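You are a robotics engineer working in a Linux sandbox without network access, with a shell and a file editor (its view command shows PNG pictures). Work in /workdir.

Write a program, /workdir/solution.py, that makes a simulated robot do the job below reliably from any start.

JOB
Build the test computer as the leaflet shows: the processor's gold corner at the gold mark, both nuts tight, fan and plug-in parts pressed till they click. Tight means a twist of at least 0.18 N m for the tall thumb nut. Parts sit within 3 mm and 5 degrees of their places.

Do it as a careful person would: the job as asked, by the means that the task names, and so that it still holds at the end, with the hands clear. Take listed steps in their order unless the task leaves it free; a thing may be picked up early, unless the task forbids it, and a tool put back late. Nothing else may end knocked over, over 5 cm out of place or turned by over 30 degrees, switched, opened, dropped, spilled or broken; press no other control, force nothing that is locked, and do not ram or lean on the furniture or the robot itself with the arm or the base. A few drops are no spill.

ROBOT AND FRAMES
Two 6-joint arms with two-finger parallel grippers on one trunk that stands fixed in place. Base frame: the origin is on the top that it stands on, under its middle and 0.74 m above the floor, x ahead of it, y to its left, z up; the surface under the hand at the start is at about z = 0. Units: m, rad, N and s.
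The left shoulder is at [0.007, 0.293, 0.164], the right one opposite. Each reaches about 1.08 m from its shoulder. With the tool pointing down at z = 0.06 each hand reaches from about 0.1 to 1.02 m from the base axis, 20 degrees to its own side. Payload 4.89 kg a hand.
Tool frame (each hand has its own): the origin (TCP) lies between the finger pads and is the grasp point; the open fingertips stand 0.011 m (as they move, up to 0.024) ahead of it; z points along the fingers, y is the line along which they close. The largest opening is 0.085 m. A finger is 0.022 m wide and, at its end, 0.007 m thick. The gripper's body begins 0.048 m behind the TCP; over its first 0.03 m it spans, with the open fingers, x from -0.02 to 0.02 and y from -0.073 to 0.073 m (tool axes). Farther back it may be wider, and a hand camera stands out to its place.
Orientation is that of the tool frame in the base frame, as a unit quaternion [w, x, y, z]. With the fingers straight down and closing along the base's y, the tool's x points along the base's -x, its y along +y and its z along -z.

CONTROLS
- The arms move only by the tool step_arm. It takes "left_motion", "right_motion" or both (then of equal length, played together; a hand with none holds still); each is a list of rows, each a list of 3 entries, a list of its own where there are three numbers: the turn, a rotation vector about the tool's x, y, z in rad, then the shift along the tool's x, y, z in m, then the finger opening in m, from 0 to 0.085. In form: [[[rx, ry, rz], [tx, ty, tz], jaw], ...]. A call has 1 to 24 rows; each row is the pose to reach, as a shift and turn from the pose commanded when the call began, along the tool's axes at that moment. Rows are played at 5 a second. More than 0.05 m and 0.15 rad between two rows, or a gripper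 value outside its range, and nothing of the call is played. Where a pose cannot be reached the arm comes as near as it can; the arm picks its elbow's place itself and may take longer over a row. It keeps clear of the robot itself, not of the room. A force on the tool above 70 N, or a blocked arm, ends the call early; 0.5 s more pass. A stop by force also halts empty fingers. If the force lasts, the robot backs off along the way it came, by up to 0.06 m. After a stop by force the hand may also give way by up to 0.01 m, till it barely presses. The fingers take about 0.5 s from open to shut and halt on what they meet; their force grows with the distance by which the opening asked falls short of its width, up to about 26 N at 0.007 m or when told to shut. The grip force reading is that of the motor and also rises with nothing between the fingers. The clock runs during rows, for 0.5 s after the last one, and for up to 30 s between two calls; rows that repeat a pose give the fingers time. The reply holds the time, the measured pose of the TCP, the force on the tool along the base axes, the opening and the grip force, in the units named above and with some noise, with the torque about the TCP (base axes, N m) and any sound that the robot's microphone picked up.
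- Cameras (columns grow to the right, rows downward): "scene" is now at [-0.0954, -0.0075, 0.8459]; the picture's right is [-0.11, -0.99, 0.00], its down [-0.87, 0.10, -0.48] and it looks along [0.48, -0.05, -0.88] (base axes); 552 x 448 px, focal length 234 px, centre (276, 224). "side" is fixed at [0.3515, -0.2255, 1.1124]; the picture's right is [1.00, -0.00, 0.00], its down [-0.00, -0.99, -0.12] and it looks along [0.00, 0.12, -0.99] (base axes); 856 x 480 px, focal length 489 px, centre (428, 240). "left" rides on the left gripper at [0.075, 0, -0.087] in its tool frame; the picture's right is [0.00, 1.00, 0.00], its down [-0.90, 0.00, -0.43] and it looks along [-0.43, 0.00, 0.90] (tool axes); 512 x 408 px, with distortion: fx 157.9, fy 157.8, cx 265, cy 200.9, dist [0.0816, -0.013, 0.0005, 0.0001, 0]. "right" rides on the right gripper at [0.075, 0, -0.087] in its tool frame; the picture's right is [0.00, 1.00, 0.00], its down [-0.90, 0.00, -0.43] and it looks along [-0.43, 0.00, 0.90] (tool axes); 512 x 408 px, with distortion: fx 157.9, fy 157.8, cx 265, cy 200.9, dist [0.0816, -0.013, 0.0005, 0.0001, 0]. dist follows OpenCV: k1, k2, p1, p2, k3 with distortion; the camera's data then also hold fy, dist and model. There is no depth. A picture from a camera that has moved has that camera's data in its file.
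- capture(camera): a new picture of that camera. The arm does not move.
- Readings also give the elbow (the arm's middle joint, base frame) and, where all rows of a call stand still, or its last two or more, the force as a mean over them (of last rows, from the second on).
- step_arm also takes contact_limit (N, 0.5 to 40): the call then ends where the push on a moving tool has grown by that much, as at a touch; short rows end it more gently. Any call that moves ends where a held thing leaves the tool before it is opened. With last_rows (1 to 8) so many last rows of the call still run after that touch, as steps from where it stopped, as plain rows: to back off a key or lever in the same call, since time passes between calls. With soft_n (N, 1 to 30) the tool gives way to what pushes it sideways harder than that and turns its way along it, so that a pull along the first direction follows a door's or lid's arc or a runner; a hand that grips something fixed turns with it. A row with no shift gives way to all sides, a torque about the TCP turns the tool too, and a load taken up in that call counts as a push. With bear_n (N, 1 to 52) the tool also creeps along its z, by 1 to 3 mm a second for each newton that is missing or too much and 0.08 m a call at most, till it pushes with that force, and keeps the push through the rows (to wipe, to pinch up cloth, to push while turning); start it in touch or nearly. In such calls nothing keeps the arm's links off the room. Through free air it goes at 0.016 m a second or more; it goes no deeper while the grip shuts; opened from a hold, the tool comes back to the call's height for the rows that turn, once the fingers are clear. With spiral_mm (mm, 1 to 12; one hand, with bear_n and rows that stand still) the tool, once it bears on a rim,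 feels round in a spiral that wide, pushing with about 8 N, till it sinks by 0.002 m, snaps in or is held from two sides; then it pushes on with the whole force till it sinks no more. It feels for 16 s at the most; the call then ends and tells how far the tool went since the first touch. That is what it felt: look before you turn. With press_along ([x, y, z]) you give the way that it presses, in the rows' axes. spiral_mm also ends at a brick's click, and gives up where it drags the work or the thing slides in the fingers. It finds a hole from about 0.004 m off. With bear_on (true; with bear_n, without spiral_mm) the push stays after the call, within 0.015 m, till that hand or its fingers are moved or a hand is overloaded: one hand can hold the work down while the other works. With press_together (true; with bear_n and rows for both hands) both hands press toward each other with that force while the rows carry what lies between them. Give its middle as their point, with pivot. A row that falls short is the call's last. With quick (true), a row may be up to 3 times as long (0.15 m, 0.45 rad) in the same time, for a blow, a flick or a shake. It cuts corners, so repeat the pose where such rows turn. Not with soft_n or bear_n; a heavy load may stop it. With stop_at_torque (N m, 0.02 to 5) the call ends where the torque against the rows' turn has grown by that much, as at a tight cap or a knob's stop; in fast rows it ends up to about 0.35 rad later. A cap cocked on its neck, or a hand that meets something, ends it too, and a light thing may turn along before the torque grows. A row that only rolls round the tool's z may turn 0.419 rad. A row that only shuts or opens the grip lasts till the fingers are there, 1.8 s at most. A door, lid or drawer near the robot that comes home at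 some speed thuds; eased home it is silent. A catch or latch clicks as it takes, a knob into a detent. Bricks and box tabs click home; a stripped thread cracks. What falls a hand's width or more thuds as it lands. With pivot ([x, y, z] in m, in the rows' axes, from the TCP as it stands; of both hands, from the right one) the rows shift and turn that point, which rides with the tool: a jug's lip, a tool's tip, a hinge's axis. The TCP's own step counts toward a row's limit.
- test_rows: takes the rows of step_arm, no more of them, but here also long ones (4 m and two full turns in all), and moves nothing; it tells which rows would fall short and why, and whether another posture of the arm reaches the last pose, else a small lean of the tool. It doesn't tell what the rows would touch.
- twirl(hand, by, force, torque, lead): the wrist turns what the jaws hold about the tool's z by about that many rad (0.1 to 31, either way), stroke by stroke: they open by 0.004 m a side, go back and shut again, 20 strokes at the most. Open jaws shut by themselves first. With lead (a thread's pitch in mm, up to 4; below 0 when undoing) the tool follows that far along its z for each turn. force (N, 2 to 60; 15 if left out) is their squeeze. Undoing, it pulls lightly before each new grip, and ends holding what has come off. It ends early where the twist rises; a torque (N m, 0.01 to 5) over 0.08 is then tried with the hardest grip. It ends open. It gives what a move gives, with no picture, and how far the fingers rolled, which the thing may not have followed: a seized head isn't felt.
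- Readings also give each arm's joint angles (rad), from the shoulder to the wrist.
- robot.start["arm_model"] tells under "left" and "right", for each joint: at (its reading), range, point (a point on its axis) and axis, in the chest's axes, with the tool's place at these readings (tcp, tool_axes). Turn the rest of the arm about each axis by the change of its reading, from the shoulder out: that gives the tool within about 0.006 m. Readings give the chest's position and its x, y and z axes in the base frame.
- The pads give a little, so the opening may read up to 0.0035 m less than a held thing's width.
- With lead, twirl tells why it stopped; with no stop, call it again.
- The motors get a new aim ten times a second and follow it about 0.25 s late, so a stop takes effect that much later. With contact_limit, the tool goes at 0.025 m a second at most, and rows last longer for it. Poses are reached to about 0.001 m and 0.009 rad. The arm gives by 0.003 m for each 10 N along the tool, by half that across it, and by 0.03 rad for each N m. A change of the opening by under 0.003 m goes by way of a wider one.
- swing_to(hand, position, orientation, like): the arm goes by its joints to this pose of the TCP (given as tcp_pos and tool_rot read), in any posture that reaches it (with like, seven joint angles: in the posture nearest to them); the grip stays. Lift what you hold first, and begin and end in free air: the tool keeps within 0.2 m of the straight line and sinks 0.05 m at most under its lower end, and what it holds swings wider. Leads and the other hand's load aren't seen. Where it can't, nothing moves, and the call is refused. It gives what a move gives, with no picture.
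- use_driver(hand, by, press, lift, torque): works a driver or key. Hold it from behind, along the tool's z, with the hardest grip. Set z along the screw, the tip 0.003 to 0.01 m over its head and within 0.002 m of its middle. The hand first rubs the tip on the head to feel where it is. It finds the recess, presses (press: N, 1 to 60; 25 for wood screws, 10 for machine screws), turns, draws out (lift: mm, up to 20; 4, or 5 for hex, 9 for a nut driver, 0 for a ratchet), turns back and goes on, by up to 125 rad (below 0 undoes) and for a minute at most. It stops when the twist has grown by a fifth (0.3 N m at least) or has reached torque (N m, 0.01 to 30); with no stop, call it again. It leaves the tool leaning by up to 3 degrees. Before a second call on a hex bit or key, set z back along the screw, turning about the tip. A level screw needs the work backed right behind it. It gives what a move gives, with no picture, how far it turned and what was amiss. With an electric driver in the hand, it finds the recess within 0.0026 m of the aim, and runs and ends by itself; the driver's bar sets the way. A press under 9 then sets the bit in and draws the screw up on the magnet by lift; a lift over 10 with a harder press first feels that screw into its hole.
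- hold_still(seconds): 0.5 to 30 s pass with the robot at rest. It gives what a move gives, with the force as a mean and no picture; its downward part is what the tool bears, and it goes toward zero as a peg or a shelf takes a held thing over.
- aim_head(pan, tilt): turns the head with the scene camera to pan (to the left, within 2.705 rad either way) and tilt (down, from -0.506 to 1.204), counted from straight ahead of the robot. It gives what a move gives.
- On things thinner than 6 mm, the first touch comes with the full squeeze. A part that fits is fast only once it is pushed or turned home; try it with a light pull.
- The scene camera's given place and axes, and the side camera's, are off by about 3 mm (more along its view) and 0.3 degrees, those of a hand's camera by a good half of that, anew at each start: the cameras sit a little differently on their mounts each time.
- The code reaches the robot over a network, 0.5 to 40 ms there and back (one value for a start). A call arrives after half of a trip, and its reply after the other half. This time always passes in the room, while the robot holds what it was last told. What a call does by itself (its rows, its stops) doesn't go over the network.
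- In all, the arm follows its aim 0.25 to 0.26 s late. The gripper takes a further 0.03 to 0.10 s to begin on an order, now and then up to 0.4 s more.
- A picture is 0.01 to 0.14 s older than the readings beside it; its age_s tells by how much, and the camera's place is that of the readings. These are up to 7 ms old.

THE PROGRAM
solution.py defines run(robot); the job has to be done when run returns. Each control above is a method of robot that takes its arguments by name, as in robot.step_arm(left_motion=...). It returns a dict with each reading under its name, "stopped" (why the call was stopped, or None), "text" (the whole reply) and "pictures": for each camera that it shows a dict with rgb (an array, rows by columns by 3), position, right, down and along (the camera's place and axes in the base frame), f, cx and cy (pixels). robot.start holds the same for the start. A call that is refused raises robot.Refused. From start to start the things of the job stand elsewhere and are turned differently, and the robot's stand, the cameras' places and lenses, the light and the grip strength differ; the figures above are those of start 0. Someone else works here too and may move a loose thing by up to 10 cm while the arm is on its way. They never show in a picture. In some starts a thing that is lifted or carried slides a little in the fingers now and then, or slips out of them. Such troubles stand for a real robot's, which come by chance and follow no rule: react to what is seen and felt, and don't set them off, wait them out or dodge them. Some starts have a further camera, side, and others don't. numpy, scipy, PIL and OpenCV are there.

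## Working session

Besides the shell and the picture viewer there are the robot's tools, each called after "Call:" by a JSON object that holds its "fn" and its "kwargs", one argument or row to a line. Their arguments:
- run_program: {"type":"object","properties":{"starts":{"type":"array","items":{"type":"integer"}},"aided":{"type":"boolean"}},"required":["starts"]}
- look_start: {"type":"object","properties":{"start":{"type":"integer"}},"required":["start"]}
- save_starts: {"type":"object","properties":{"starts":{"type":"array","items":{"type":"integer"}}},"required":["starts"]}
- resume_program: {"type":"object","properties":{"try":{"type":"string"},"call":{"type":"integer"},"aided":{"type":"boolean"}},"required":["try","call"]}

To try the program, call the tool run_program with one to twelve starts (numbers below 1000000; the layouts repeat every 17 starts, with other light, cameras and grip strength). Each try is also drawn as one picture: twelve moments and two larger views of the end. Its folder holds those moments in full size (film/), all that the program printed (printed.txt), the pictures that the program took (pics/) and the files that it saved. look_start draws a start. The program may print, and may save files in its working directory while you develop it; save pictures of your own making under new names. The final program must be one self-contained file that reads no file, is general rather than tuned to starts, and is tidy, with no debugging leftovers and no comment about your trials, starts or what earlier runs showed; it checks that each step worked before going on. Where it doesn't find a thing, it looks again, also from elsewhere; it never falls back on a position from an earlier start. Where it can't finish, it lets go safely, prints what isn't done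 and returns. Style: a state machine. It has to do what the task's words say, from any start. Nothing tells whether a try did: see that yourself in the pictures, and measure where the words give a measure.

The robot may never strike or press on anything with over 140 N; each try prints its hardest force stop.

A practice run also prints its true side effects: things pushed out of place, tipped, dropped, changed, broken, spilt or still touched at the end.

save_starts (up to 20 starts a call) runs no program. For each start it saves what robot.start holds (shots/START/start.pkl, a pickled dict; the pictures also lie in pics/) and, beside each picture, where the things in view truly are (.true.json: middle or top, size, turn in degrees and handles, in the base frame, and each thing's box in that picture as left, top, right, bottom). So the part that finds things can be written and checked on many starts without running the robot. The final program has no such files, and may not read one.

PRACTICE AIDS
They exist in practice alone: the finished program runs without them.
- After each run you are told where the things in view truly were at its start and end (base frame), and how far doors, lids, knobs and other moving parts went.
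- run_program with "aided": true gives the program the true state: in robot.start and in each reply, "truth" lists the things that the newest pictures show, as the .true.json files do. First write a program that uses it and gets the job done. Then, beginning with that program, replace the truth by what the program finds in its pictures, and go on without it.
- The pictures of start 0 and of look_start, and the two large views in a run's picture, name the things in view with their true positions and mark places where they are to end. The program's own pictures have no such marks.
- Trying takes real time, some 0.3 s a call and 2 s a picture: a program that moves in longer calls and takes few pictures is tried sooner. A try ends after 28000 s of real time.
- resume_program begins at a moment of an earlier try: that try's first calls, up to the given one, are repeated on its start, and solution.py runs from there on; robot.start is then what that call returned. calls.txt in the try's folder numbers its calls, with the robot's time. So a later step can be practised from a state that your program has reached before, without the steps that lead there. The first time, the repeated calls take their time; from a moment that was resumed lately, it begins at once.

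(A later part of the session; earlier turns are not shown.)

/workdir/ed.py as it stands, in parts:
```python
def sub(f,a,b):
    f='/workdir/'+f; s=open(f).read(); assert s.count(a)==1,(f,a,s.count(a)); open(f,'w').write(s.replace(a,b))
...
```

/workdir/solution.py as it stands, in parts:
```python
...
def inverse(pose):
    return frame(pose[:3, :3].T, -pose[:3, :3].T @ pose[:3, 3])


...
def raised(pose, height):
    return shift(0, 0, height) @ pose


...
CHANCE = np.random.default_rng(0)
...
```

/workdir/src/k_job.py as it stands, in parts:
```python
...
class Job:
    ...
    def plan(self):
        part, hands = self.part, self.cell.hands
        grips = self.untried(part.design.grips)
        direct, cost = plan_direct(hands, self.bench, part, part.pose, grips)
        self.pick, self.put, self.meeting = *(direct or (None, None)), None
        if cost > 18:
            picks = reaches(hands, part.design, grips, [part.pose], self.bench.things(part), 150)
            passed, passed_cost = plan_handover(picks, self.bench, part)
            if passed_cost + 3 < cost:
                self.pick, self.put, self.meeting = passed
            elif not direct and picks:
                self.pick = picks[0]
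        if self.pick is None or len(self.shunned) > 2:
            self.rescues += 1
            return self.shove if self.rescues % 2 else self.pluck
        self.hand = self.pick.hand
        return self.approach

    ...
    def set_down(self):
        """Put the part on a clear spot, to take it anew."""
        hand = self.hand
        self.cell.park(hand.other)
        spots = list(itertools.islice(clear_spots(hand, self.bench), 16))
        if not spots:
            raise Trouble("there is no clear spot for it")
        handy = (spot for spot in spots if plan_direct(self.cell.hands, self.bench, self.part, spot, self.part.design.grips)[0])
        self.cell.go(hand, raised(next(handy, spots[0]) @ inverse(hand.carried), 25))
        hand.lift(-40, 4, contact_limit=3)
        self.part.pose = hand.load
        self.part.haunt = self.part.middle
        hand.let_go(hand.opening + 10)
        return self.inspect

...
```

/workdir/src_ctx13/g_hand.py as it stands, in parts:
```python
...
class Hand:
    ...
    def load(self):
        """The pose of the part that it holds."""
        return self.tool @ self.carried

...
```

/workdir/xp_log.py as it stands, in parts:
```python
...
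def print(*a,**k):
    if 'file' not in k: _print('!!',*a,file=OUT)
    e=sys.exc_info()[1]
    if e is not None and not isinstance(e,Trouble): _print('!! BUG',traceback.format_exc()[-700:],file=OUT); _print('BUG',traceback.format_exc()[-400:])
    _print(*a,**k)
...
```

```bash
cd /workdir && grep -n "default_rng\|RANDOM\|CHANCE" src/*.py | head; grep -n "def resting_ways" -A14 src/*.py; sed -n 330,535p src/k_job.py
```

```text
src/c_view.py:7:CHANCE = np.random.default_rng(0)
src/c_view.py:178:        steps = CHANCE.normal(size=(400, len(numbers))) * (CHANCE.random((400, len(numbers))) < 4 / len(numbers))
src/c_view.py:179:        crowd = np.r_[crowd, np.resize(crowd, steps.shape) + scale * CHANCE.uniform(0.2, 1, (400, 1)) * steps @ scatter.T]
src/f_find.py:54:    steps = CHANCE.normal(size=(len(poses), 2, 3)) * np.reshape(slack, (2, 3)) * CHANCE.uniform(0.1, 1.3, (len(poses), 2, 1))
src/f_find.py:133:    poses = np.array(design.rests)[CHANCE.choice(len(shares), count, p=shares / shares.sum())]
src/f_find.py:134:    tilts = CHANCE.normal(size=(count, 3)) * (1, 1, 0) * CHANCE.choice((0, 0, 10, 30), (count, 1))
src/f_find.py:135:    spins = Rotation.from_rotvec(CHANCE.uniform(0, 360, (count, 1)) * Z, degrees=True) * Rotation.from_rotvec(tilts, degrees=True)
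src/f_find.py:137:    poses[:, :3, 3] = places[CHANCE.choice(len(places), count, p=odds / odds.sum())] - poses[:, :3, :3] @ shape.middle
src/f_find.py:138:    poses[:, :2, 3] += CHANCE.uniform(-2.5, 2.5, (count, 2))
src/h_plan.py:87:        path = mine[int(len(mine) * np.sqrt(CHANCE.random()))]
src/h_plan.py:370:def resting_ways(hand):
src/h_plan.py-371-    """The ways that the load may rest, with the tool at least partly above it, each turned several ways.
src/h_plan.py-372-
src/h_plan.py-373-    If there is none, the load is tilted and will settle when it is let go.
src/h_plan.py-374-    """
src/h_plan.py-375-    def pointing(rest):
src/h_plan.py-376-        return (rest @ inverse(hand.carried))[:3, 2]
src/h_plan.py-377-
src/h_plan.py-378-    design = hand.part.design
src/h_plan.py-379-    spins = [turn(Z, angle) for angle in range(0, 360, 15)] if design.rolls else design.turns
src/h_plan.py-380-    rests = [min((rest @ spin for spin in spins), key=lambda rest: pointing(rest)[2]) for rest in design.rests]
src/h_plan.py-381-    best = min(rests, key=lambda rest: pointing(rest)[2])
src/h_plan.py-382-    tilted = turn(unit(np.cross(Z, pointing(best))), np.degrees(np.arccos(np.clip(-pointing(best)[2], -1, 1))) - 45) @ best
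src/h_plan.py-383-    return itertools.product([rest for rest in rests if pointing(rest)[2] < -0.5] or [tilted], (0, 90, 180, 270, 45, 135, 225, 315))
src/h_plan.py-384-
        hand, cell = self.hand, self.cell
        self.check_hold()
        views = self.look_with_both()
        if not cell.measure_load(hand, views, self.misses > 0):
            raise Trouble("it is not seen in the fingers")
        cell.measure_board(views)
        if self.choose_seat([self.seat()]):
            return self.insert
        return self.carry_over if self.choose_seat(self.bench.seats(self.part)) else self.regrip

    def insert(self):
        """Lower the part till it bears, and feel for the way in if it has met the rim."""
        hand, design = self.hand, self.part.design
        goal = self.seat() @ shift(*DITHER[self.misses % len(DITHER)], 0) @ inverse(hand.carried)
        foot, start = carry(hand.carried, design.foot), design.lead + 2
        for _ in range(3):
            hand.settle(raised(goal, start), foot, (0.45, 0.45, 1.5))
            hand.lift(-start - 4, 2, contact_limit=4)
            self.check_hold()
            if hand.offset(goal, foot)[:2].max() < 1 or self.height() < 3 and design.fastening != CLICKED:
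                break
            start = min(start, self.height() + 3.5)
        hand.bear(5)
        if self.height() > design.entered:
            hand.bear(10, spiral_mm=3)
        if self.height() > design.entered:
            return self.withdraw
        return self.push_home if design.fastening == CLICKED else self.release

    def listen(self):
        """Tells whether the part is fast: a click says that it has gone home, a pop that it has come loose."""
        sounds, self.rig.heard = self.rig.heard, ""
        if "snap" in sounds or "pop" in sounds:
            self.part.fast = sounds.rfind("snap") > sounds.rfind("pop")
        return self.part.fast

    def press(self, forces, sways=(0,) * 5):
        """Press ever harder till the part clicks. Tells whether it has."""
        for force in forces:
            if not self.listen() and not (self.hand.part and self.height() < -2.5):
                self.hand.bear(force, sways)
        return self.listen()

    def push_home(self):
        """Press the part in. If it slides in the fingers instead but is well in its socket, the thumb will do the rest."""
        hand, design = self.hand, self.part.design
        if self.press((10, 16, 21), SWAYS if design.leans.sum() == 1 else (0,) * 5):
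            return self.release
        hand.ease()
        seen = self.cell.measure_load(hand, self.look_with_both())
        way = carry(hand.load, design.foot) - carry(self.seat(), design.foot)
        return self.release if seen and abs(way[:, :2]).max() < 2 and -1.5 < way[:, 2].mean() < 3.2 else self.withdraw

    def withdraw(self):
        self.misses += 1
        self.hand.ease()
        self.hand.lift(self.part.design.lead + 14 - self.height())
        if self.misses % len(DITHER) == 0:
            raise Trouble("it does not go in")
        return self.show if self.part.design is BUZZER and self.misses % 2 == 0 else self.aim

    def release(self):
        hand, part, seat = self.hand, self.part, self.seat()
        spare = self.put.opening - hand.grip.width
        hand.ease()
        if part.design.leans.any():
            hand.draw(seat @ inverse(hand.carried), part.design.leans)
            if spare < 7 and not part.design.rolls:  # fingers that spring open would knock its neighbour askew
                hand.set_jaw(hand.opening - 1)
                hand.lift(8, 4)
        part.pose = raised(seat, self.height() if part.design.fastening == SCREWED else 0)
        hand.let_go(hand.opening + spare)
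        return self.screw if part.design.fastening == SCREWED else self.check

    def come_above(self, grips, pose):
        """Bring a hand above one of the grips on the part. Returns that Reach."""
        ways = reaches(self.cell.hands, self.part.design, grips, [pose], self.bench.things(self.part), 1)
        if not ways:
            raise Trouble("there is no room above it")
        way = min(ways, key=lambda way: way.cost + 2 * (way.hand is not self.hand))
        self.hand, self.watched = way.hand, False
        self.cell.park(way.hand.other)
        self.cell.go(way.hand, raised(way.tool, 30), way.grip.width and way.grip.width + 9)
        return way

    def screw(self):
        """Run the nut down with long strokes of the wrist, then tighten it."""
        part = self.part
        seat = self.bench.seats(part)[0]
        height = part.pose[2, 3] - seat[2, 3]
        way = self.come_above(part.design.from_above(NUT_HEAD, 8), raised(seat, height))
        hand, sense = way.hand, way.hand.arm.axes[5] @ way.hand.arm.tool[:3, 2]
        self.reach_in(hand, way.tool)
        for _ in range(int(height / NUT_PITCH)):
            hand.roll(-2.9 - sense * hand.joints[5])
            hand.set_jaw(0)
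            stopped = not hand.pinches(way.grip) or hand.roll(5.8, stop_at_torque=0.12)
            hand.set_jaw(NUT_HEAD + 9)
            if stopped:
                break
            hand.lift(-NUT_PITCH * 5.8 / (2 * np.pi))
        for _ in range(3):
            reply = self.rig.call("twirl", hand=hand.side, by=12, force=15, torque=NUT_TORQUE, lead=NUT_PITCH)
            hand.aim = hand.tool
            if reply["stopped"]:
                break
        part.pose, part.fast = seat, "torque asked for" in str(reply["stopped"])
        hand.let_go(NUT_HEAD + 9)
        return self.check

    def thumb(self):
        """With the tips of the shut fingers on the highest end of the part, draw it upright and press it home."""
        part, design = self.part, self.part.design
        part.thumbings += 1
        seat = self.bench.seat_near(part, part.pose)
        ways = carry(part.pose, design.crown) - carry(seat, design.crown)
        high = ways[:, 2] > ways[:, 2].max() - 1
        way, end = ways[high].mean(0), design.crown[high].mean(0) - design.top
        above = self.come_above(design.from_above(0, -1), shift(*way) @ seat @ shift(*end))
        hand = above.hand
        hand.settle(raised(above.tool, 5), fingertips(0), (1, 1, 2))
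        hand.lift(-14, 2, contact_limit=3)
        upright = shift(*-way) @ hand.tool
        hand.bear(5)
        hand.draw(upright, design.leans)
        hand.bear(20)
        self.press((28, 36))
        hand.bear(5)
        hand.draw(upright, design.leans)
        hand.lift(55)
        hand.set_jaw(WIDE)
        part.pose = seat
        return self.check

    def check(self):
        """See whether the part sits at its place; in doubt, take a closer look."""
        part = self.part
        views = self.look_with_both()
        self.cell.measure_board(views)
        fast = self.listen() or part.design.fastening == LAID
        expected = part.pose
        credibility, part.pose = self.cell.measure_seated(part, views)
        if not (fast and credibility > CREDIBLE and self.bench.sits_right(part)):
            part.pose = expected
            return self.inspect
        return self.tick_off

    def tick_off(self):
        self.part.fitted, self.part.suspects = True, Boxes()
        self.part.pose = self.bench.seat_near(self.part, self.part.pose)
        return self.next_part

    def review(self):
        """See that the plug-in parts have not been pushed askew since they were fitted."""
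        self.reviews += 1
        views = []
        for part in self.bench.parts:
            if part.design.fastening == CLICKED and part.design is not FAN and self.reviews <= 3:
                if not (views and all(view.sees_well(part.middle + part.design.size * Z / 2) for view in views)):
                    views = self.cell.close_views(part)
                    self.cell.measure_board(views)
                if views:
                    credibility, pose = self.cell.measure_seated(part, views)
                    part.pose = pose if credibility > CREDIBLE else part.pose
                    part.fitted = credibility > CREDIBLE and self.bench.sits_right(part)
        return self.finish if all(part.fitted for part in self.bench.parts) else self.next_part

    # Ending, well or badly

    def recover(self):
        """Get back to a known state after a step that has not worked."""
        part = self.part
        if part is None:
            return self.survey if not self.reviews else self.review
        for hand in self.cell.hands:
            if hand.force[2] > 6:
                hand.lift(25)
            if hand.part:
                hand.set_jaw(0)
                if hand.holding:
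                    self.hand = hand
                    if hand.grip.rough or not hand.pinches(hand.grip):
                        return self.set_down
                    return self.show if self.troubles % 2 and self.choose_seat(self.bench.seats(part)) else self.regrip
                self.last_seen, hand.part = hand.load, None
                hand.lift(max(0, 120 - hand.aim[2, 3]))
        return self.find if part.pose is None else self.inspect

    def give_up(self):
        for self.hand in self.cell.hands:
            if self.hand.holding:
                try:
                    self.set_down()
                except Trouble:
                    self.hand.lift(-self.hand.aim[2, 3], contact_limit=3)
                    self.hand.let_go(self.hand.opening + 10)
        return self.finish

    def finish(self):
        for hand in sorted(self.cell.hands, key=lambda hand: hand is self.hand):
            self.cell.park(hand)
        return None


def run(robot):
    Job(robot).run()
```

```bash
cd /workdir && python3 - <<'E'
from ed import *
sub('src/k_job.py','''                self.pick = picks[0]
''','''                self.pick = picks[0 if self.attempts < 3 else CHANCE.integers(len(picks))]
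''')
sub('src/k_job.py','''raised(next(handy, spots[0]) @ inverse(hand.carried), 25))''','''raised(next(handy, spots[(self.attempts - 1) % len(spots)]) @ inverse(hand.carried), 25))''')
E
sh mk.sh; export OMP_NUM_THREADS=1 OPENBLAS_NUM_THREADS=1; timeout 200 python3 fake.py 3 2>&1 | head -8; cat src/[a-z]_*.py > solution.py; cp solution.py final_v2.py; python3 -m pyflakes solution.py 2>&1 | head; awk 'length>140' solution.py | wc -l; md5sum solution.py; diff final_v1.py final_v2.py
```

```text
The test computer is built.
3 sim 705 pics 134 cpu 48
python3.13: No module named pyflakes
0
0025b556eb4ab28536fd9746e2dfdac8  solution.py
702a703
>     shape.ring(0, 0, 0, 3.7, -1, weight=2).paint((-2.5, 2.5), (-2.5, 2.5), (-1, 0.5), DARK, 8)
1813c1814,1815
<     face_to_face = itertools.product((400,), (310,), (0, 90, 180, 270), (-40, 40), (0, -15, 15))
---
>     face_to_face = (place + angles for place in ((400, 310), (380, 420), (300, 420))
>                     for angles in itertools.product((0, 90, 180, 270), (-40, 40), (0, -15, 15, -25, 25)))
1820c1822
<         cost = sum(abs(own[4] - np.pi / 2) + 0.3 * abs(own[3] - 2.1) for own in joints) + 0.002 * z
---
>         cost = sum(abs(own[4] - np.pi / 2) + 0.3 * abs(own[3] - 2.1) for own in joints) + 0.002 * z + (z > 400)
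2336c2338
<                 self.pick = picks[0]
---
>                 self.pick = picks[0 if self.attempts < 3 else CHANCE.integers(len(picks))]
2491c2493
<         self.cell.go(hand, raised(next(handy, spots[0]) @ inverse(hand.carried), 25))
---
>         self.cell.go(hand, raised(next(handy, spots[(self.attempts - 1) % len(spots)]) @ inverse(hand.carried), 25))
```

Call:
{"fn": "run_program", "kwargs": {
  "starts": [106,108,109,111,113]
}}

```text
start 106: the program ran to its end; ended at 1547 s after 928 calls; force stops 0; side effects: none; picture: runs/030_start106/film.png
truly, at the start (base frame, m): salvaged processor middle [0.215, 0.205, 0.02], turned -90.0 degrees; copper block middle [0.215, 0.275, 0.022], turned -90.0 degrees; finned cooler middle [0.464, 0.205, 0.027], turned 98.0 degrees; backup battery middle [0.485, -0.327, 0.017], turned 20.0 degrees; tall thumb nut middle [0.389, 0.188, 0.027], turned 110.0 degrees; tall thumb nut middle [0.309, 0.275, 0.027], turned 110.0 degrees; cooling fan middle [0.292, 0.428, 0.008], turned 87.0 degrees; memory module middle [0.265, -0.214, 0.025], turned -90.0 degrees; memory module middle [0.265, -0.174, 0.025], turned -90.0 degrees; memory module middle [0.265, -0.254, 0.025], turned -90.0 degrees; memory module middle [0.265, -0.294, 0.025], turned -90.0 degrees; network card middle [0.162, -0.207, 0.007], turned -79.0 degrees; buzzer middle [0.451, 0.134, 0.017], turned -18.0 degrees; disk drive middle [0.4, 0.34, 0.058], turned -90.0 degrees; leaflet middle [0.621, -0.022, 0.133], turned -89.0 degrees; computer kitting board middle [0.325, 0.015, 0.016], turned -90.0 degrees
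truly, at the end (base frame, m): salvaged processor middle [0.314, 0.044, 0.028], turned -90.0 degrees; copper block middle [0.314, 0.044, 0.035], turned -91.0 degrees; finned cooler middle [0.315, 0.044, 0.057], turned 90.0 degrees; backup battery middle [0.486, -0.327, 0.017], turned 20.0 degrees; tall thumb nut middle [0.314, -0.003, 0.063], turned -65.0 degrees; tall thumb nut middle [0.314, 0.091, 0.063], turned -2.0 degrees; cooling fan middle [0.315, 0.044, 0.078], turned -1.0 degrees; memory module middle [0.281, -0.042, 0.039], turned -90.0 degrees; memory module middle [0.282, -0.062, 0.04], turned -90.0 degrees; memory module middle [0.281, -0.082, 0.039], turned -90.0 degrees; memory module middle [0.281, -0.102, 0.039], turned -90.0 degrees; network card middle [0.164, -0.19, 0.025], turned -72.0 degrees; buzzer middle [0.451, 0.134, 0.017], turned -18.0 degrees; disk drive middle [0.4, 0.34, 0.058], turned -90.0 degrees; computer test bed middle [0.279, 0.016, 0.031], turned -90.0 degrees; scrap tray middle [0.195, 0.695, 0.013], turned -92.0 degrees
nut 2: the left hand was stopped on its way
memory module 2: it is no longer as it was
memory module 2: the fingers met something
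network card: the right hand was stopped on its way
network card: it is not to be seen
Not done: network card, buzzer, battery, disk drive

start 108: the program ran to its end; ended at 1295 s after 791 calls; force stops 0; side effects: none; picture: runs/030_start108/film.png
truly, at the start (base frame, m): salvaged processor middle [0.265, 0.105, 0.02], turned -90.0 degrees; copper block middle [0.265, 0.175, 0.022], turned -90.0 degrees; finned cooler middle [0.209, 0.267, 0.029], turned 159.0 degrees; backup battery middle [0.191, -0.292, 0.009], turned -75.0 degrees; tall thumb nut middle [0.449, 0.037, 0.027], turned -82.0 degrees; tall thumb nut middle [0.4, 0.184, 0.027], turned -180.0 degrees; cooling fan middle [0.336, 0.287, 0.019], turned -170.0 degrees; memory module middle [0.315, -0.314, 0.025], turned -90.0 degrees; memory module middle [0.315, -0.274, 0.025], turned -90.0 degrees; memory module middle [0.315, -0.354, 0.025], turned -90.0 degrees; memory module middle [0.315, -0.394, 0.025], turned -90.0 degrees; network card middle [0.495, -0.083, 0.014], turned 167.0 degrees; buzzer middle [0.542, 0.33, 0.012], turned -96.0 degrees; disk drive middle [0.45, 0.24, 0.058], turned -90.0 degrees; leaflet middle [0.669, -0.104, 0.133], turned -92.0 degrees; computer kitting board middle [0.375, -0.085, 0.016], turned -90.0 degrees
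truly, at the end (base frame, m): salvaged processor middle [0.365, -0.056, 0.028], turned -90.0 degrees; copper block middle [0.365, -0.057, 0.035], turned -90.0 degrees; finned cooler middle [0.364, -0.056, 0.057], turned 90.0 degrees; backup battery middle [0.259, -0.049, 0.031], turned 90.0 degrees; tall thumb nut middle [0.364, -0.009, 0.063], turned 179.0 degrees; tall thumb nut middle [0.364, -0.103, 0.063], turned 60.0 degrees; cooling fan middle [0.364, -0.056, 0.076], turned 0.0 degrees; memory module middle [0.331, -0.142, 0.039], turned -90.0 degrees; memory module middle [0.331, -0.163, 0.039], turned -90.0 degrees; memory module middle [0.331, -0.182, 0.039], turned -90.0 degrees; memory module middle [0.331, -0.203, 0.039], turned -90.0 degrees; network card middle [0.295, -0.04, 0.049], turned -90.0 degrees; buzzer middle [0.268, -0.118, 0.033], turned -90.0 degrees; disk drive middle [0.357, 0.033, 0.07], turned -90.0 degrees; scrap tray middle [0.245, 0.595, 0.013], turned -92.0 degrees; red thumb nut middle [0.375, 0.672, 0.083], turned -90.0 degrees
The test computer is built.

start 109: the program ran to its end; ended at 1239 s after 716 calls; force stops 0; side effects: none; picture: runs/030_start109/film.png
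truly, at the start (base frame, m): salvaged processor middle [0.265, 0.105, 0.02], turned -90.0 degrees; copper block middle [0.265, 0.175, 0.022], turned -90.0 degrees; finned cooler middle [0.165, 0.202, 0.019], turned 2.0 degrees; backup battery middle [0.544, -0.239, 0.011], turned -91.0 degrees; tall thumb nut middle [0.476, 0.075, 0.027], turned 38.0 degrees; tall thumb nut middle [0.517, 0.182, 0.027], turned -177.0 degrees; cooling fan middle [0.322, 0.313, 0.013], turned 135.0 degrees; memory module middle [0.315, -0.314, 0.025], turned -90.0 degrees; memory module middle [0.315, -0.274, 0.025], turned -90.0 degrees; memory module middle [0.315, -0.354, 0.025], turned -90.0 degrees; memory module middle [0.315, -0.394, 0.025], turned -90.0 degrees; network card middle [0.22, -0.076, 0.012], turned -88.0 degrees; buzzer middle [0.204, 0.278, 0.008], turned 147.0 degrees; disk drive middle [0.45, 0.24, 0.058], turned -90.0 degrees; leaflet middle [0.676, -0.152, 0.133], turned -90.0 degrees; computer kitting board middle [0.375, -0.085, 0.016], turned -90.0 degrees
truly, at the end (base frame, m): salvaged processor middle [0.364, -0.057, 0.028], turned -90.0 degrees; copper block middle [0.365, -0.057, 0.035], turned -90.0 degrees; finned cooler middle [0.365, -0.057, 0.057], turned -90.0 degrees; backup battery middle [0.258, -0.049, 0.031], turned -90.0 degrees; tall thumb nut middle [0.365, -0.104, 0.063], turned 75.0 degrees; tall thumb nut middle [0.365, -0.01, 0.063], turned 38.0 degrees; cooling fan middle [0.365, -0.057, 0.076], turned 90.0 degrees; memory module middle [0.332, -0.143, 0.039], turned -90.0 degrees; memory module middle [0.332, -0.163, 0.039], turned -90.0 degrees; memory module middle [0.332, -0.183, 0.039], turned -90.0 degrees; memory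 module middle [0.331, -0.203, 0.039], turned -90.0 degrees; network card middle [0.295, -0.04, 0.049], turned -90.0 degrees; buzzer middle [0.269, -0.117, 0.033], turned -90.0 degrees; disk drive middle [0.358, 0.032, 0.07], turned -90.0 degrees; scrap tray middle [0.245, 0.595, 0.013], turned -92.0 degrees; red thumb nut middle [0.375, 0.672, 0.083], turned -90.0 degrees
network card: the fingers did not close on it as they should
buzzer: it has moved too far in the fingers to be passed on
The test computer is built.

start 111: the program ran to its end; ended at 1076 s after 623 calls; force stops 0; side effects: none; picture: runs/030_start111/film.png
truly, at the start (base frame, m): salvaged processor middle [0.265, 0.105, 0.02], turned -90.0 degrees; copper block middle [0.265, 0.175, 0.022], turned -90.0 degrees; finned cooler middle [0.169, 0.169, 0.019], turned -80.0 degrees; backup battery middle [0.479, -0.462, 0.019], turned 46.0 degrees; tall thumb nut middle [0.483, 0.075, 0.027], turned -102.0 degrees; tall thumb nut middle [0.449, 0.138, 0.027], turned 11.0 degrees; cooling fan middle [0.366, 0.332, 0.008], turned 81.0 degrees; memory module middle [0.315, -0.314, 0.025], turned -90.0 degrees; memory module middle [0.315, -0.274, 0.025], turned -90.0 degrees; memory module middle [0.315, -0.354, 0.025], turned -90.0 degrees; memory module middle [0.315, -0.394, 0.025], turned -90.0 degrees; network card middle [0.362, -0.48, 0.01], turned -115.0 degrees; buzzer middle [0.182, 0.018, 0.009], turned 43.0 degrees; disk drive middle [0.45, 0.24, 0.058], turned -90.0 degrees; leaflet middle [0.656, -0.143, 0.133], turned -86.0 degrees; computer kitting board middle [0.375, -0.085, 0.016], turned -90.0 degrees
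truly, at the end (base frame, m): salvaged processor middle [0.365, -0.056, 0.028], turned -90.0 degrees; copper block middle [0.364, -0.057, 0.035], turned -90.0 degrees; finned cooler middle [0.365, -0.057, 0.057], turned -90.0 degrees; backup battery middle [0.259, -0.05, 0.031], turned 90.0 degrees; tall thumb nut middle [0.364, -0.009, 0.063], turned -178.0 degrees; tall thumb nut middle [0.365, -0.103, 0.063], turned -92.0 degrees; cooling fan middle [0.365, -0.057, 0.076], turned -90.0 degrees; memory module middle [0.332, -0.142, 0.039], turned -90.0 degrees; memory module middle [0.332, -0.162, 0.04], turned -90.0 degrees; memory module middle [0.332, -0.182, 0.04], turned -90.0 degrees; memory module middle [0.332, -0.202, 0.039], turned -90.0 degrees; network card middle [0.295, -0.039, 0.049], turned -90.0 degrees; buzzer middle [0.269, -0.117, 0.033], turned 90.0 degrees; disk drive middle [0.357, 0.033, 0.07], turned -90.0 degrees; scrap tray middle [0.245, 0.595, 0.013], turned -92.0 degrees; red thumb nut middle [0.375, 0.672, 0.083], turned -90.0 degrees
nut 2: it is no longer as it was
The test computer is built.

start 113: the program ran to its end; ended at 1301 s after 797 calls; force stops 0; side effects: none; picture: runs/030_start113/film.png
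truly, at the start (base frame, m): salvaged processor middle [0.215, 0.205, 0.02], turned -90.0 degrees; copper block middle [0.215, 0.275, 0.022], turned -90.0 degrees; finned cooler middle [0.286, 0.449, 0.019], turned 139.0 degrees; backup battery middle [0.514, -0.277, 0.011], turned -102.0 degrees; tall thumb nut middle [0.434, 0.14, 0.027], turned -166.0 degrees; tall thumb nut middle [0.457, 0.236, 0.027], turned -156.0 degrees; cooling fan middle [0.303, 0.265, 0.024], turned 0.0 degrees; memory module middle [0.265, -0.214, 0.025], turned -90.0 degrees; memory module middle [0.265, -0.174, 0.025], turned -90.0 degrees; memory module middle [0.265, -0.254, 0.025], turned -90.0 degrees; memory module middle [0.265, -0.294, 0.025], turned -90.0 degrees; network card middle [0.135, -0.122, 0.006], turned -82.0 degrees; buzzer middle [0.376, 0.26, 0.016], turned -31.0 degrees; disk drive middle [0.4, 0.34, 0.058], turned -90.0 degrees; leaflet middle [0.62, 0.018, 0.133], turned -91.0 degrees; computer kitting board middle [0.325, 0.015, 0.016], turned -90.0 degrees
truly, at the end (base frame, m): salvaged processor middle [0.315, 0.044, 0.028], turned -91.0 degrees; copper block middle [0.315, 0.044, 0.035], turned -90.0 degrees; finned cooler middle [0.315, 0.044, 0.057], turned 90.0 degrees; backup battery middle [0.208, 0.05, 0.031], turned -90.0 degrees; tall thumb nut middle [0.315, -0.003, 0.063], turned 110.0 degrees; tall thumb nut middle [0.314, 0.091, 0.063], turned 84.0 degrees; cooling fan middle [0.315, 0.044, 0.076], turned -180.0 degrees; memory module middle [0.282, -0.043, 0.039], turned -90.0 degrees; memory module middle [0.282, -0.062, 0.039], turned -90.0 degrees; memory module middle [0.282, -0.082, 0.039], turned -90.0 degrees; memory module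 middle [0.282, -0.103, 0.04], turned -90.0 degrees; network card middle [0.245, 0.061, 0.049], turned -90.0 degrees; buzzer middle [0.219, -0.018, 0.033], turned 90.0 degrees; disk drive middle [0.307, 0.133, 0.07], turned -90.0 degrees; computer test bed middle [0.28, 0.015, 0.031], turned -90.0 degrees; scrap tray middle [0.195, 0.695, 0.013], turned -92.0 degrees
nut 1: the left hand was stopped on its way
The test computer is built.
```

```bash
cd /workdir && cat runs/030_start106/printed.txt && grep -n -i "stop\|snap\|pop\|thud" runs/030_start106/calls.txt | tail -40; wc -l runs/030_start106/calls.txt; ls runs/030_start106/ ; ls runs/030_start106/pics | wc -l; cat tl.py; cat pl.py
```

```text
nut 2: the left hand was stopped on its way
memory module 2: it is no longer as it was
memory module 2: the fingers met something
network card: the right hand was stopped on its way
network card: it is not to be seen
Not done: network card, buzzer, battery, disk drive
928 runs/030_start106/calls.txt
calls.txt
film
film.png
pics
printed.txt
solution.py
444
import sys
from PIL import Image,ImageDraw
import glob
run=sys.argv[1]; ns=sys.argv[2:]
o=Image.new('RGB',(512*3,408*((len(ns)+2)//3)))
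for k,n in enumerate(ns):
    im=Image.open(glob.glob(f'runs/{run}/pics/{int(n):03d}_*.png')[0]).convert('RGB'); ImageDraw.Draw(im).text((4,4),n,fill='yellow'); o.paste(im,(k%3*512,k//3*408))
o.save('v/a.png')
exec(open('/workdir/a11.py').read().split("if __name__")[0])
from PIL import Image
import os
def picview(rig,run,n,opening=85):
    f=[f for f in glob.glob(f'/workdir/runs/{run}/pics/{n:03d}_*.png') if 'left' in f or 'right' in f][0]; d=json.load(open(f[:-4]+'.json')); d['rgb']=np.array(Image.open(f).convert('RGB'))
    h=rig.left if 'left' in os.path.basename(f) else rig.right; h.opening=opening; h.other.tool=h.other.home
    v=View(d,h,picture_pose(d)@inverse(MOUNT),h.other.home_body); v.n=n; h.opening=80; return v
def numbers(run): return sorted({int(os.path.basename(f).split('_')[0]) for f in glob.glob(f'/workdir/runs/{run}/pics/*.png')})[1:]
def replay(run,s,upto):
    rig,cell,b=setup(s,0); N=numbers(run); V=[picview(rig,run,n) for n in N[:18]]
    for v in V[:2]: v.hand.white=v.grey()
    close=[v for v in V[2:] if v.eye[2]<230][:6]; wide=[v for v in V[2:] if v.eye[2]>=230]
    a=cell.calibrate(close,V[:2]+wide); cell.first_views=close+wide
    for p in b.parts:
        if p.holder is not None: p.pose=b.kit@p.holder
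    for p in b.parts[:upto]: p.pose=b.board@p.seat; p.fitted=True
    print('cal %.2f'%a,len(close),len(wide)); return rig,cell,b
```

View /workdir/runs/030_start106/film.png

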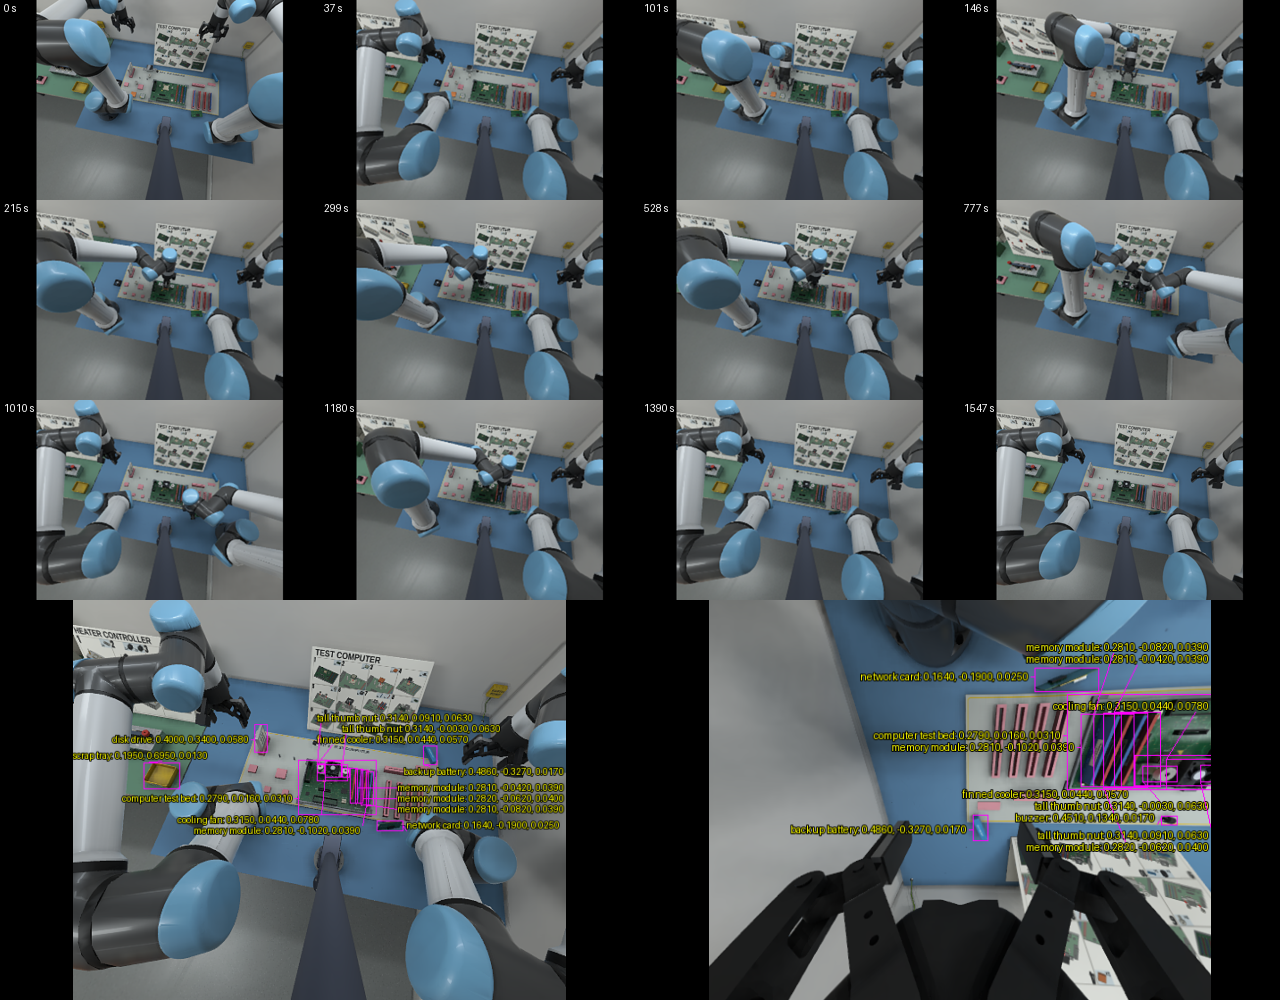

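```bash
cd /workdir && sed -n 1,3p runs/030_start106/calls.txt | cut -c1-200; awk 'NR>=560 && NR<=700' runs/030_start106/calls.txt | cut -c1-110 | tr '\n' ';' | cut -c1-5000; echo; python3 - <<'E'
import glob,json,os
import numpy as np
fs=sorted(glob.glob('runs/030_start106/pics/*.json'))
fs=[f for f in fs if 'true' not in f]
for f in fs[95:150]:
    d=json.load(open(f)); print(os.path.basename(f)[:-5],np.round(np.array(d['position'])*1000),np.round(d['along'],2),end=' | ')
E
```

```text
1 3.2 s step_arm
2 4.0 s step_arm
3 5.9 s step_arm
560 964.9 s step_arm;561 966.0 s step_arm;562 967.8 s step_arm;563 969.9 s step_arm;564 970.7 s step_arm;565 972.7 s step_arm;566 976.5 s step_arm;567 977.2 s step_arm;568 977.2 s capture;569 977.3 s capture;570 979.5 s step_arm;571 980.9 s step_arm;572 982.2 s step_arm;573 983.5 s step_arm;574 984.7 s step_arm;575 987.2 s step_arm;576 989.8 s step_arm;577 990.7 s step_arm;578 991.8 s step_arm;579 993.0 s step_arm;580 994.5 s step_arm;581 994.5 s capture;582 994.6 s capture;583 998.8 s step_arm;584 1001.0 s step_arm;585 1001.0 s capture;586 1003.4 s step_arm;587 1003.5 s capture;588 1010.4 s step_arm;589 1010.4 s capture;590 1012.2 s step_arm;591 1013.5 s step_arm;592 1015.3 s step_arm;593 1016.6 s step_arm;594 1017.5 s step_arm;595 1019.1 s step_arm;596 1020.8 s step_arm;597 1023.0 s step_arm;598 1023.9 s step_arm;599 1024.9 s step_arm;600 1029.3 s step_arm;601 1029.3 s capture;602 1031.3 s step_arm;603 1031.3 s capture;604 1033.3 s step_arm;605 1033.3 s capture;606 1035.2 s step_arm;607 1035.2 s capture;608 1042.8 s step_arm;609 1042.8 s capture;610 1044.1 s step_arm;611 1044.2 s capture;612 1048.5 s step_arm;613 1048.5 s capture;614 1049.8 s step_arm;615 1050.6 s step_arm;616 1050.6 s capture;617 1052.5 s step_arm;618 1053.3 s step_arm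;619 1053.3 s capture;620 1054.6 s step_arm;621 1055.4 s step_arm;622 1055.4 s capture;623 1062.9 s step_arm;624 1063.7 s step_arm;625 1067.4 s step_arm;626 1068.2 s step_arm;627 1068.3 s capture;628 1069.5 s step_arm;629 1070.2 s step_arm;630 1070.2 s capture;631 1074.8 s step_arm;632 1075.6 s step_arm;633 1075.6 s capture;634 1076.8 s step_arm;635 1077.5 s step_arm;636 1077.5 s capture;637 1084.8 s step_arm;638 1087.1 s step_arm;639 1087.1 s capture;640 1088.3 s step_arm;641 1089.2 s step_arm;642 1089.2 s capture;643 1092.7 s step_arm;644 1092.8 s capture;645 1093.9 s step_arm;646 1094.0 s capture;647 1100.8 s step_arm;648 1101.5 s step_arm;649 1101.5 s capture;650 1103.1 s step_arm;651 1103.8 s step_arm;652 1103.9 s capture;653 1105.5 s step_arm;654 1106.2 s step_arm;655 1106.2 s capture;656 1107.8 s step_arm;657 1108.5 s step_arm;658 1108.6 s capture;659 1110.2 s step_arm;660 1110.9 s step_arm;661 1110.9 s capture;662 1113.7 s step_arm;663 1117.1 s step_arm;664 1117.9 s step_arm;665 1117.9 s capture;666 1119.6 s step_arm;667 1120.4 s step_arm;668 1120.4 s capture;669 1122.1 s step_arm;670 1122.2 s capture;671 1123.7 s step_arm;672 1124.5 s step_arm;673 1124.5 s capture;674 1126.2 s step_arm;675 1127.0 s step_arm;676 1127.0 s capture;677 1141.6 s step_arm;678 1145.2 s step_arm;679 1146.7 s step_arm;680 1146.7 s capture;681 1148.3 s step_arm;682 1149.0 s step_arm;683 1149.1 s capture;684 1150.6 s step_arm;685 1151.3 s step_arm;686 1151.4 s capture;687 1154.3 s step_arm;688 1155.0 s step_arm;689 1159.0 s step_arm;690 1159.8 s step_arm;691 1159.8 s capture;692 1162.1 s step_arm;693 1162.2 s capture;694 1163.7 s step_arm;695 1163.8 s capture;696 1175.5 s step_arm;697 1176.2 s step_arm;698 1180.0 s step_arm;699 1180.7 s step_arm;700 1180.8 s capture;

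537_right [255. -64. 221.] [ 0.43  0.01 -0.9 ] | 540_right [ 241. -196.  175.] [ 0.43 -0.   -0.9 ] | 543_right [ 241. -314.  175.] [ 0.43 -0.01 -0.9 ] | 545_right [ 190. -253.  195.] [ 0.43 -0.01 -0.9 ] | 557_right [206. -83. 187.] [ 0.43 -0.   -0.9 ] | 558_left [336.  12. 126.] [ 0.12 -0.86 -0.49] | 574_right [206. -80. 165.] [ 0.43 -0.   -0.9 ] | 575_left [336.  13. 126.] [ 0.12 -0.86 -0.49] | 577_right [204. -80. 183.] [ 0.42 -0.01 -0.91] | 578_left [336.  13. 126.] [ 0.12 -0.86 -0.49] | 594_right [203. -90. 212.] [ 0.43  0.05 -0.9 ] | 595_left [336.  13. 126.] [ 0.12 -0.86 -0.49] | 598_right [ 241. -237.  174.] [ 0.43  0.01 -0.9 ] | 600_right [ 240. -357.  173.] [ 0.44  0.01 -0.9 ] | 604_right [ 254. -296.  213.] [ 0.09  0.01 -1.  ] | 616_right [ 251. -102.  207.] [ 0.1  0.  -1. ] | 617_left [316.  29. 137.] [ 0.33 -0.81 -0.48] | 629_right [ 266. -110.  228.] [ 0.11  0.04 -0.99] | 630_left [316.  29. 137.] [ 0.33 -0.81 -0.48] | 633_right [ 143. -148.  149.] [ 0.38  0.22 -0.9 ] | 635_right [ 203. -252.  148.] [ 0.38  0.22 -0.9 ] | 638_right [ 156. -208.  181.] [-0.01  0.16 -0.99] | 650_right [ 141. -180.  217.] [ 0.43  0.   -0.9 ] | 652_right [ 249. -178.  217.] [ 0.43  0.   -0.9 ] | 654_right [249. -69. 216.] [ 0.43  0.   -0.9 ] | 656_right [140. -70. 217.] [ 0.43  0.   -0.9 ] | 658_right [263.  16. 177.] [ 0.   -0.43 -0.9 ] | 660_right [383.  18. 175.] [ 0.   -0.43 -0.9 ] | 662_right [269. -62. 218.] [ 0.43  0.   -0.9 ] | 665_right [377. -64. 217.] [ 0.44 -0.   -0.9 ] | 668_right [378.  48. 217.] [ 0.43  0.   -0.9 ] | 671_right [267.  47. 217.] [ 0.43  0.   -0.9 ] | 677_left [282.  23. 189.] [-0.   -0.43 -0.9 ] | 680_left [163.  22. 189.] [-0.   -0.43 -0.9 ] | 683_left [244.  14. 190.] [-0.43  0.01 -0.9 ] | 686_left [246. 135. 190.] [-0.43  0.01 -0.9 ] | 689_left [166.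  64. 192.] [-0.    0.44 -0.9 ] | 692_left [285.  62. 194.] [ 0.01  0.43 -0.9 ] | 694_left [280. -18. 196.] [ 0.01  0.43 -0.9 ] | 696_left [162. -18. 197.] [ 0.01  0.43 -0.9 ] | 699_left [233.  64. 257.] [-0.   -0.43 -0.9 ] | 702_left [389. 164. 258.] [ 0.01 -0.43 -0.9 ] | 705_left [230. 265. 258.] [-0.   -0.43 -0.9 ] | 708_left [390. 365. 259.] [ 0.   -0.43 -0.9 ] | 711_left [269. 465. 257.] [ 0.01 -0.43 -0.9 ] | 715_right [391. -38. 256.] [-0.    0.44 -0.9 ] | 719_right [ 230. -134.  257.] [ 0.01  0.43 -0.9 ] | 721_right [ 393. -235.  259.] [ 0.    0.43 -0.9 ] | 724_right [ 231. -336.  258.] [-0.    0.43 -0.9 ] | 727_right [ 391. -435.  257.] [ 0.    0.43 -0.9 ] | 731_left [520. 163. 258.] [ 0.   -0.43 -0.9 ] | 734_left [519. 364. 258.] [ 0.   -0.42 -0.91] | 737_left [640. 464. 259.] [-0.   -0.43 -0.9 ] | 742_right [520. -37. 257.] [ 0.    0.43 -0.9 ] | 744_right [ 520. -236.  258.] [ 0.    0.43 -0.9 ] | 
```

```bash
cd /workdir && python3 tl.py 030_start106 633 635 638 650 652 656 719 629 604
```

```text
(no output)
```

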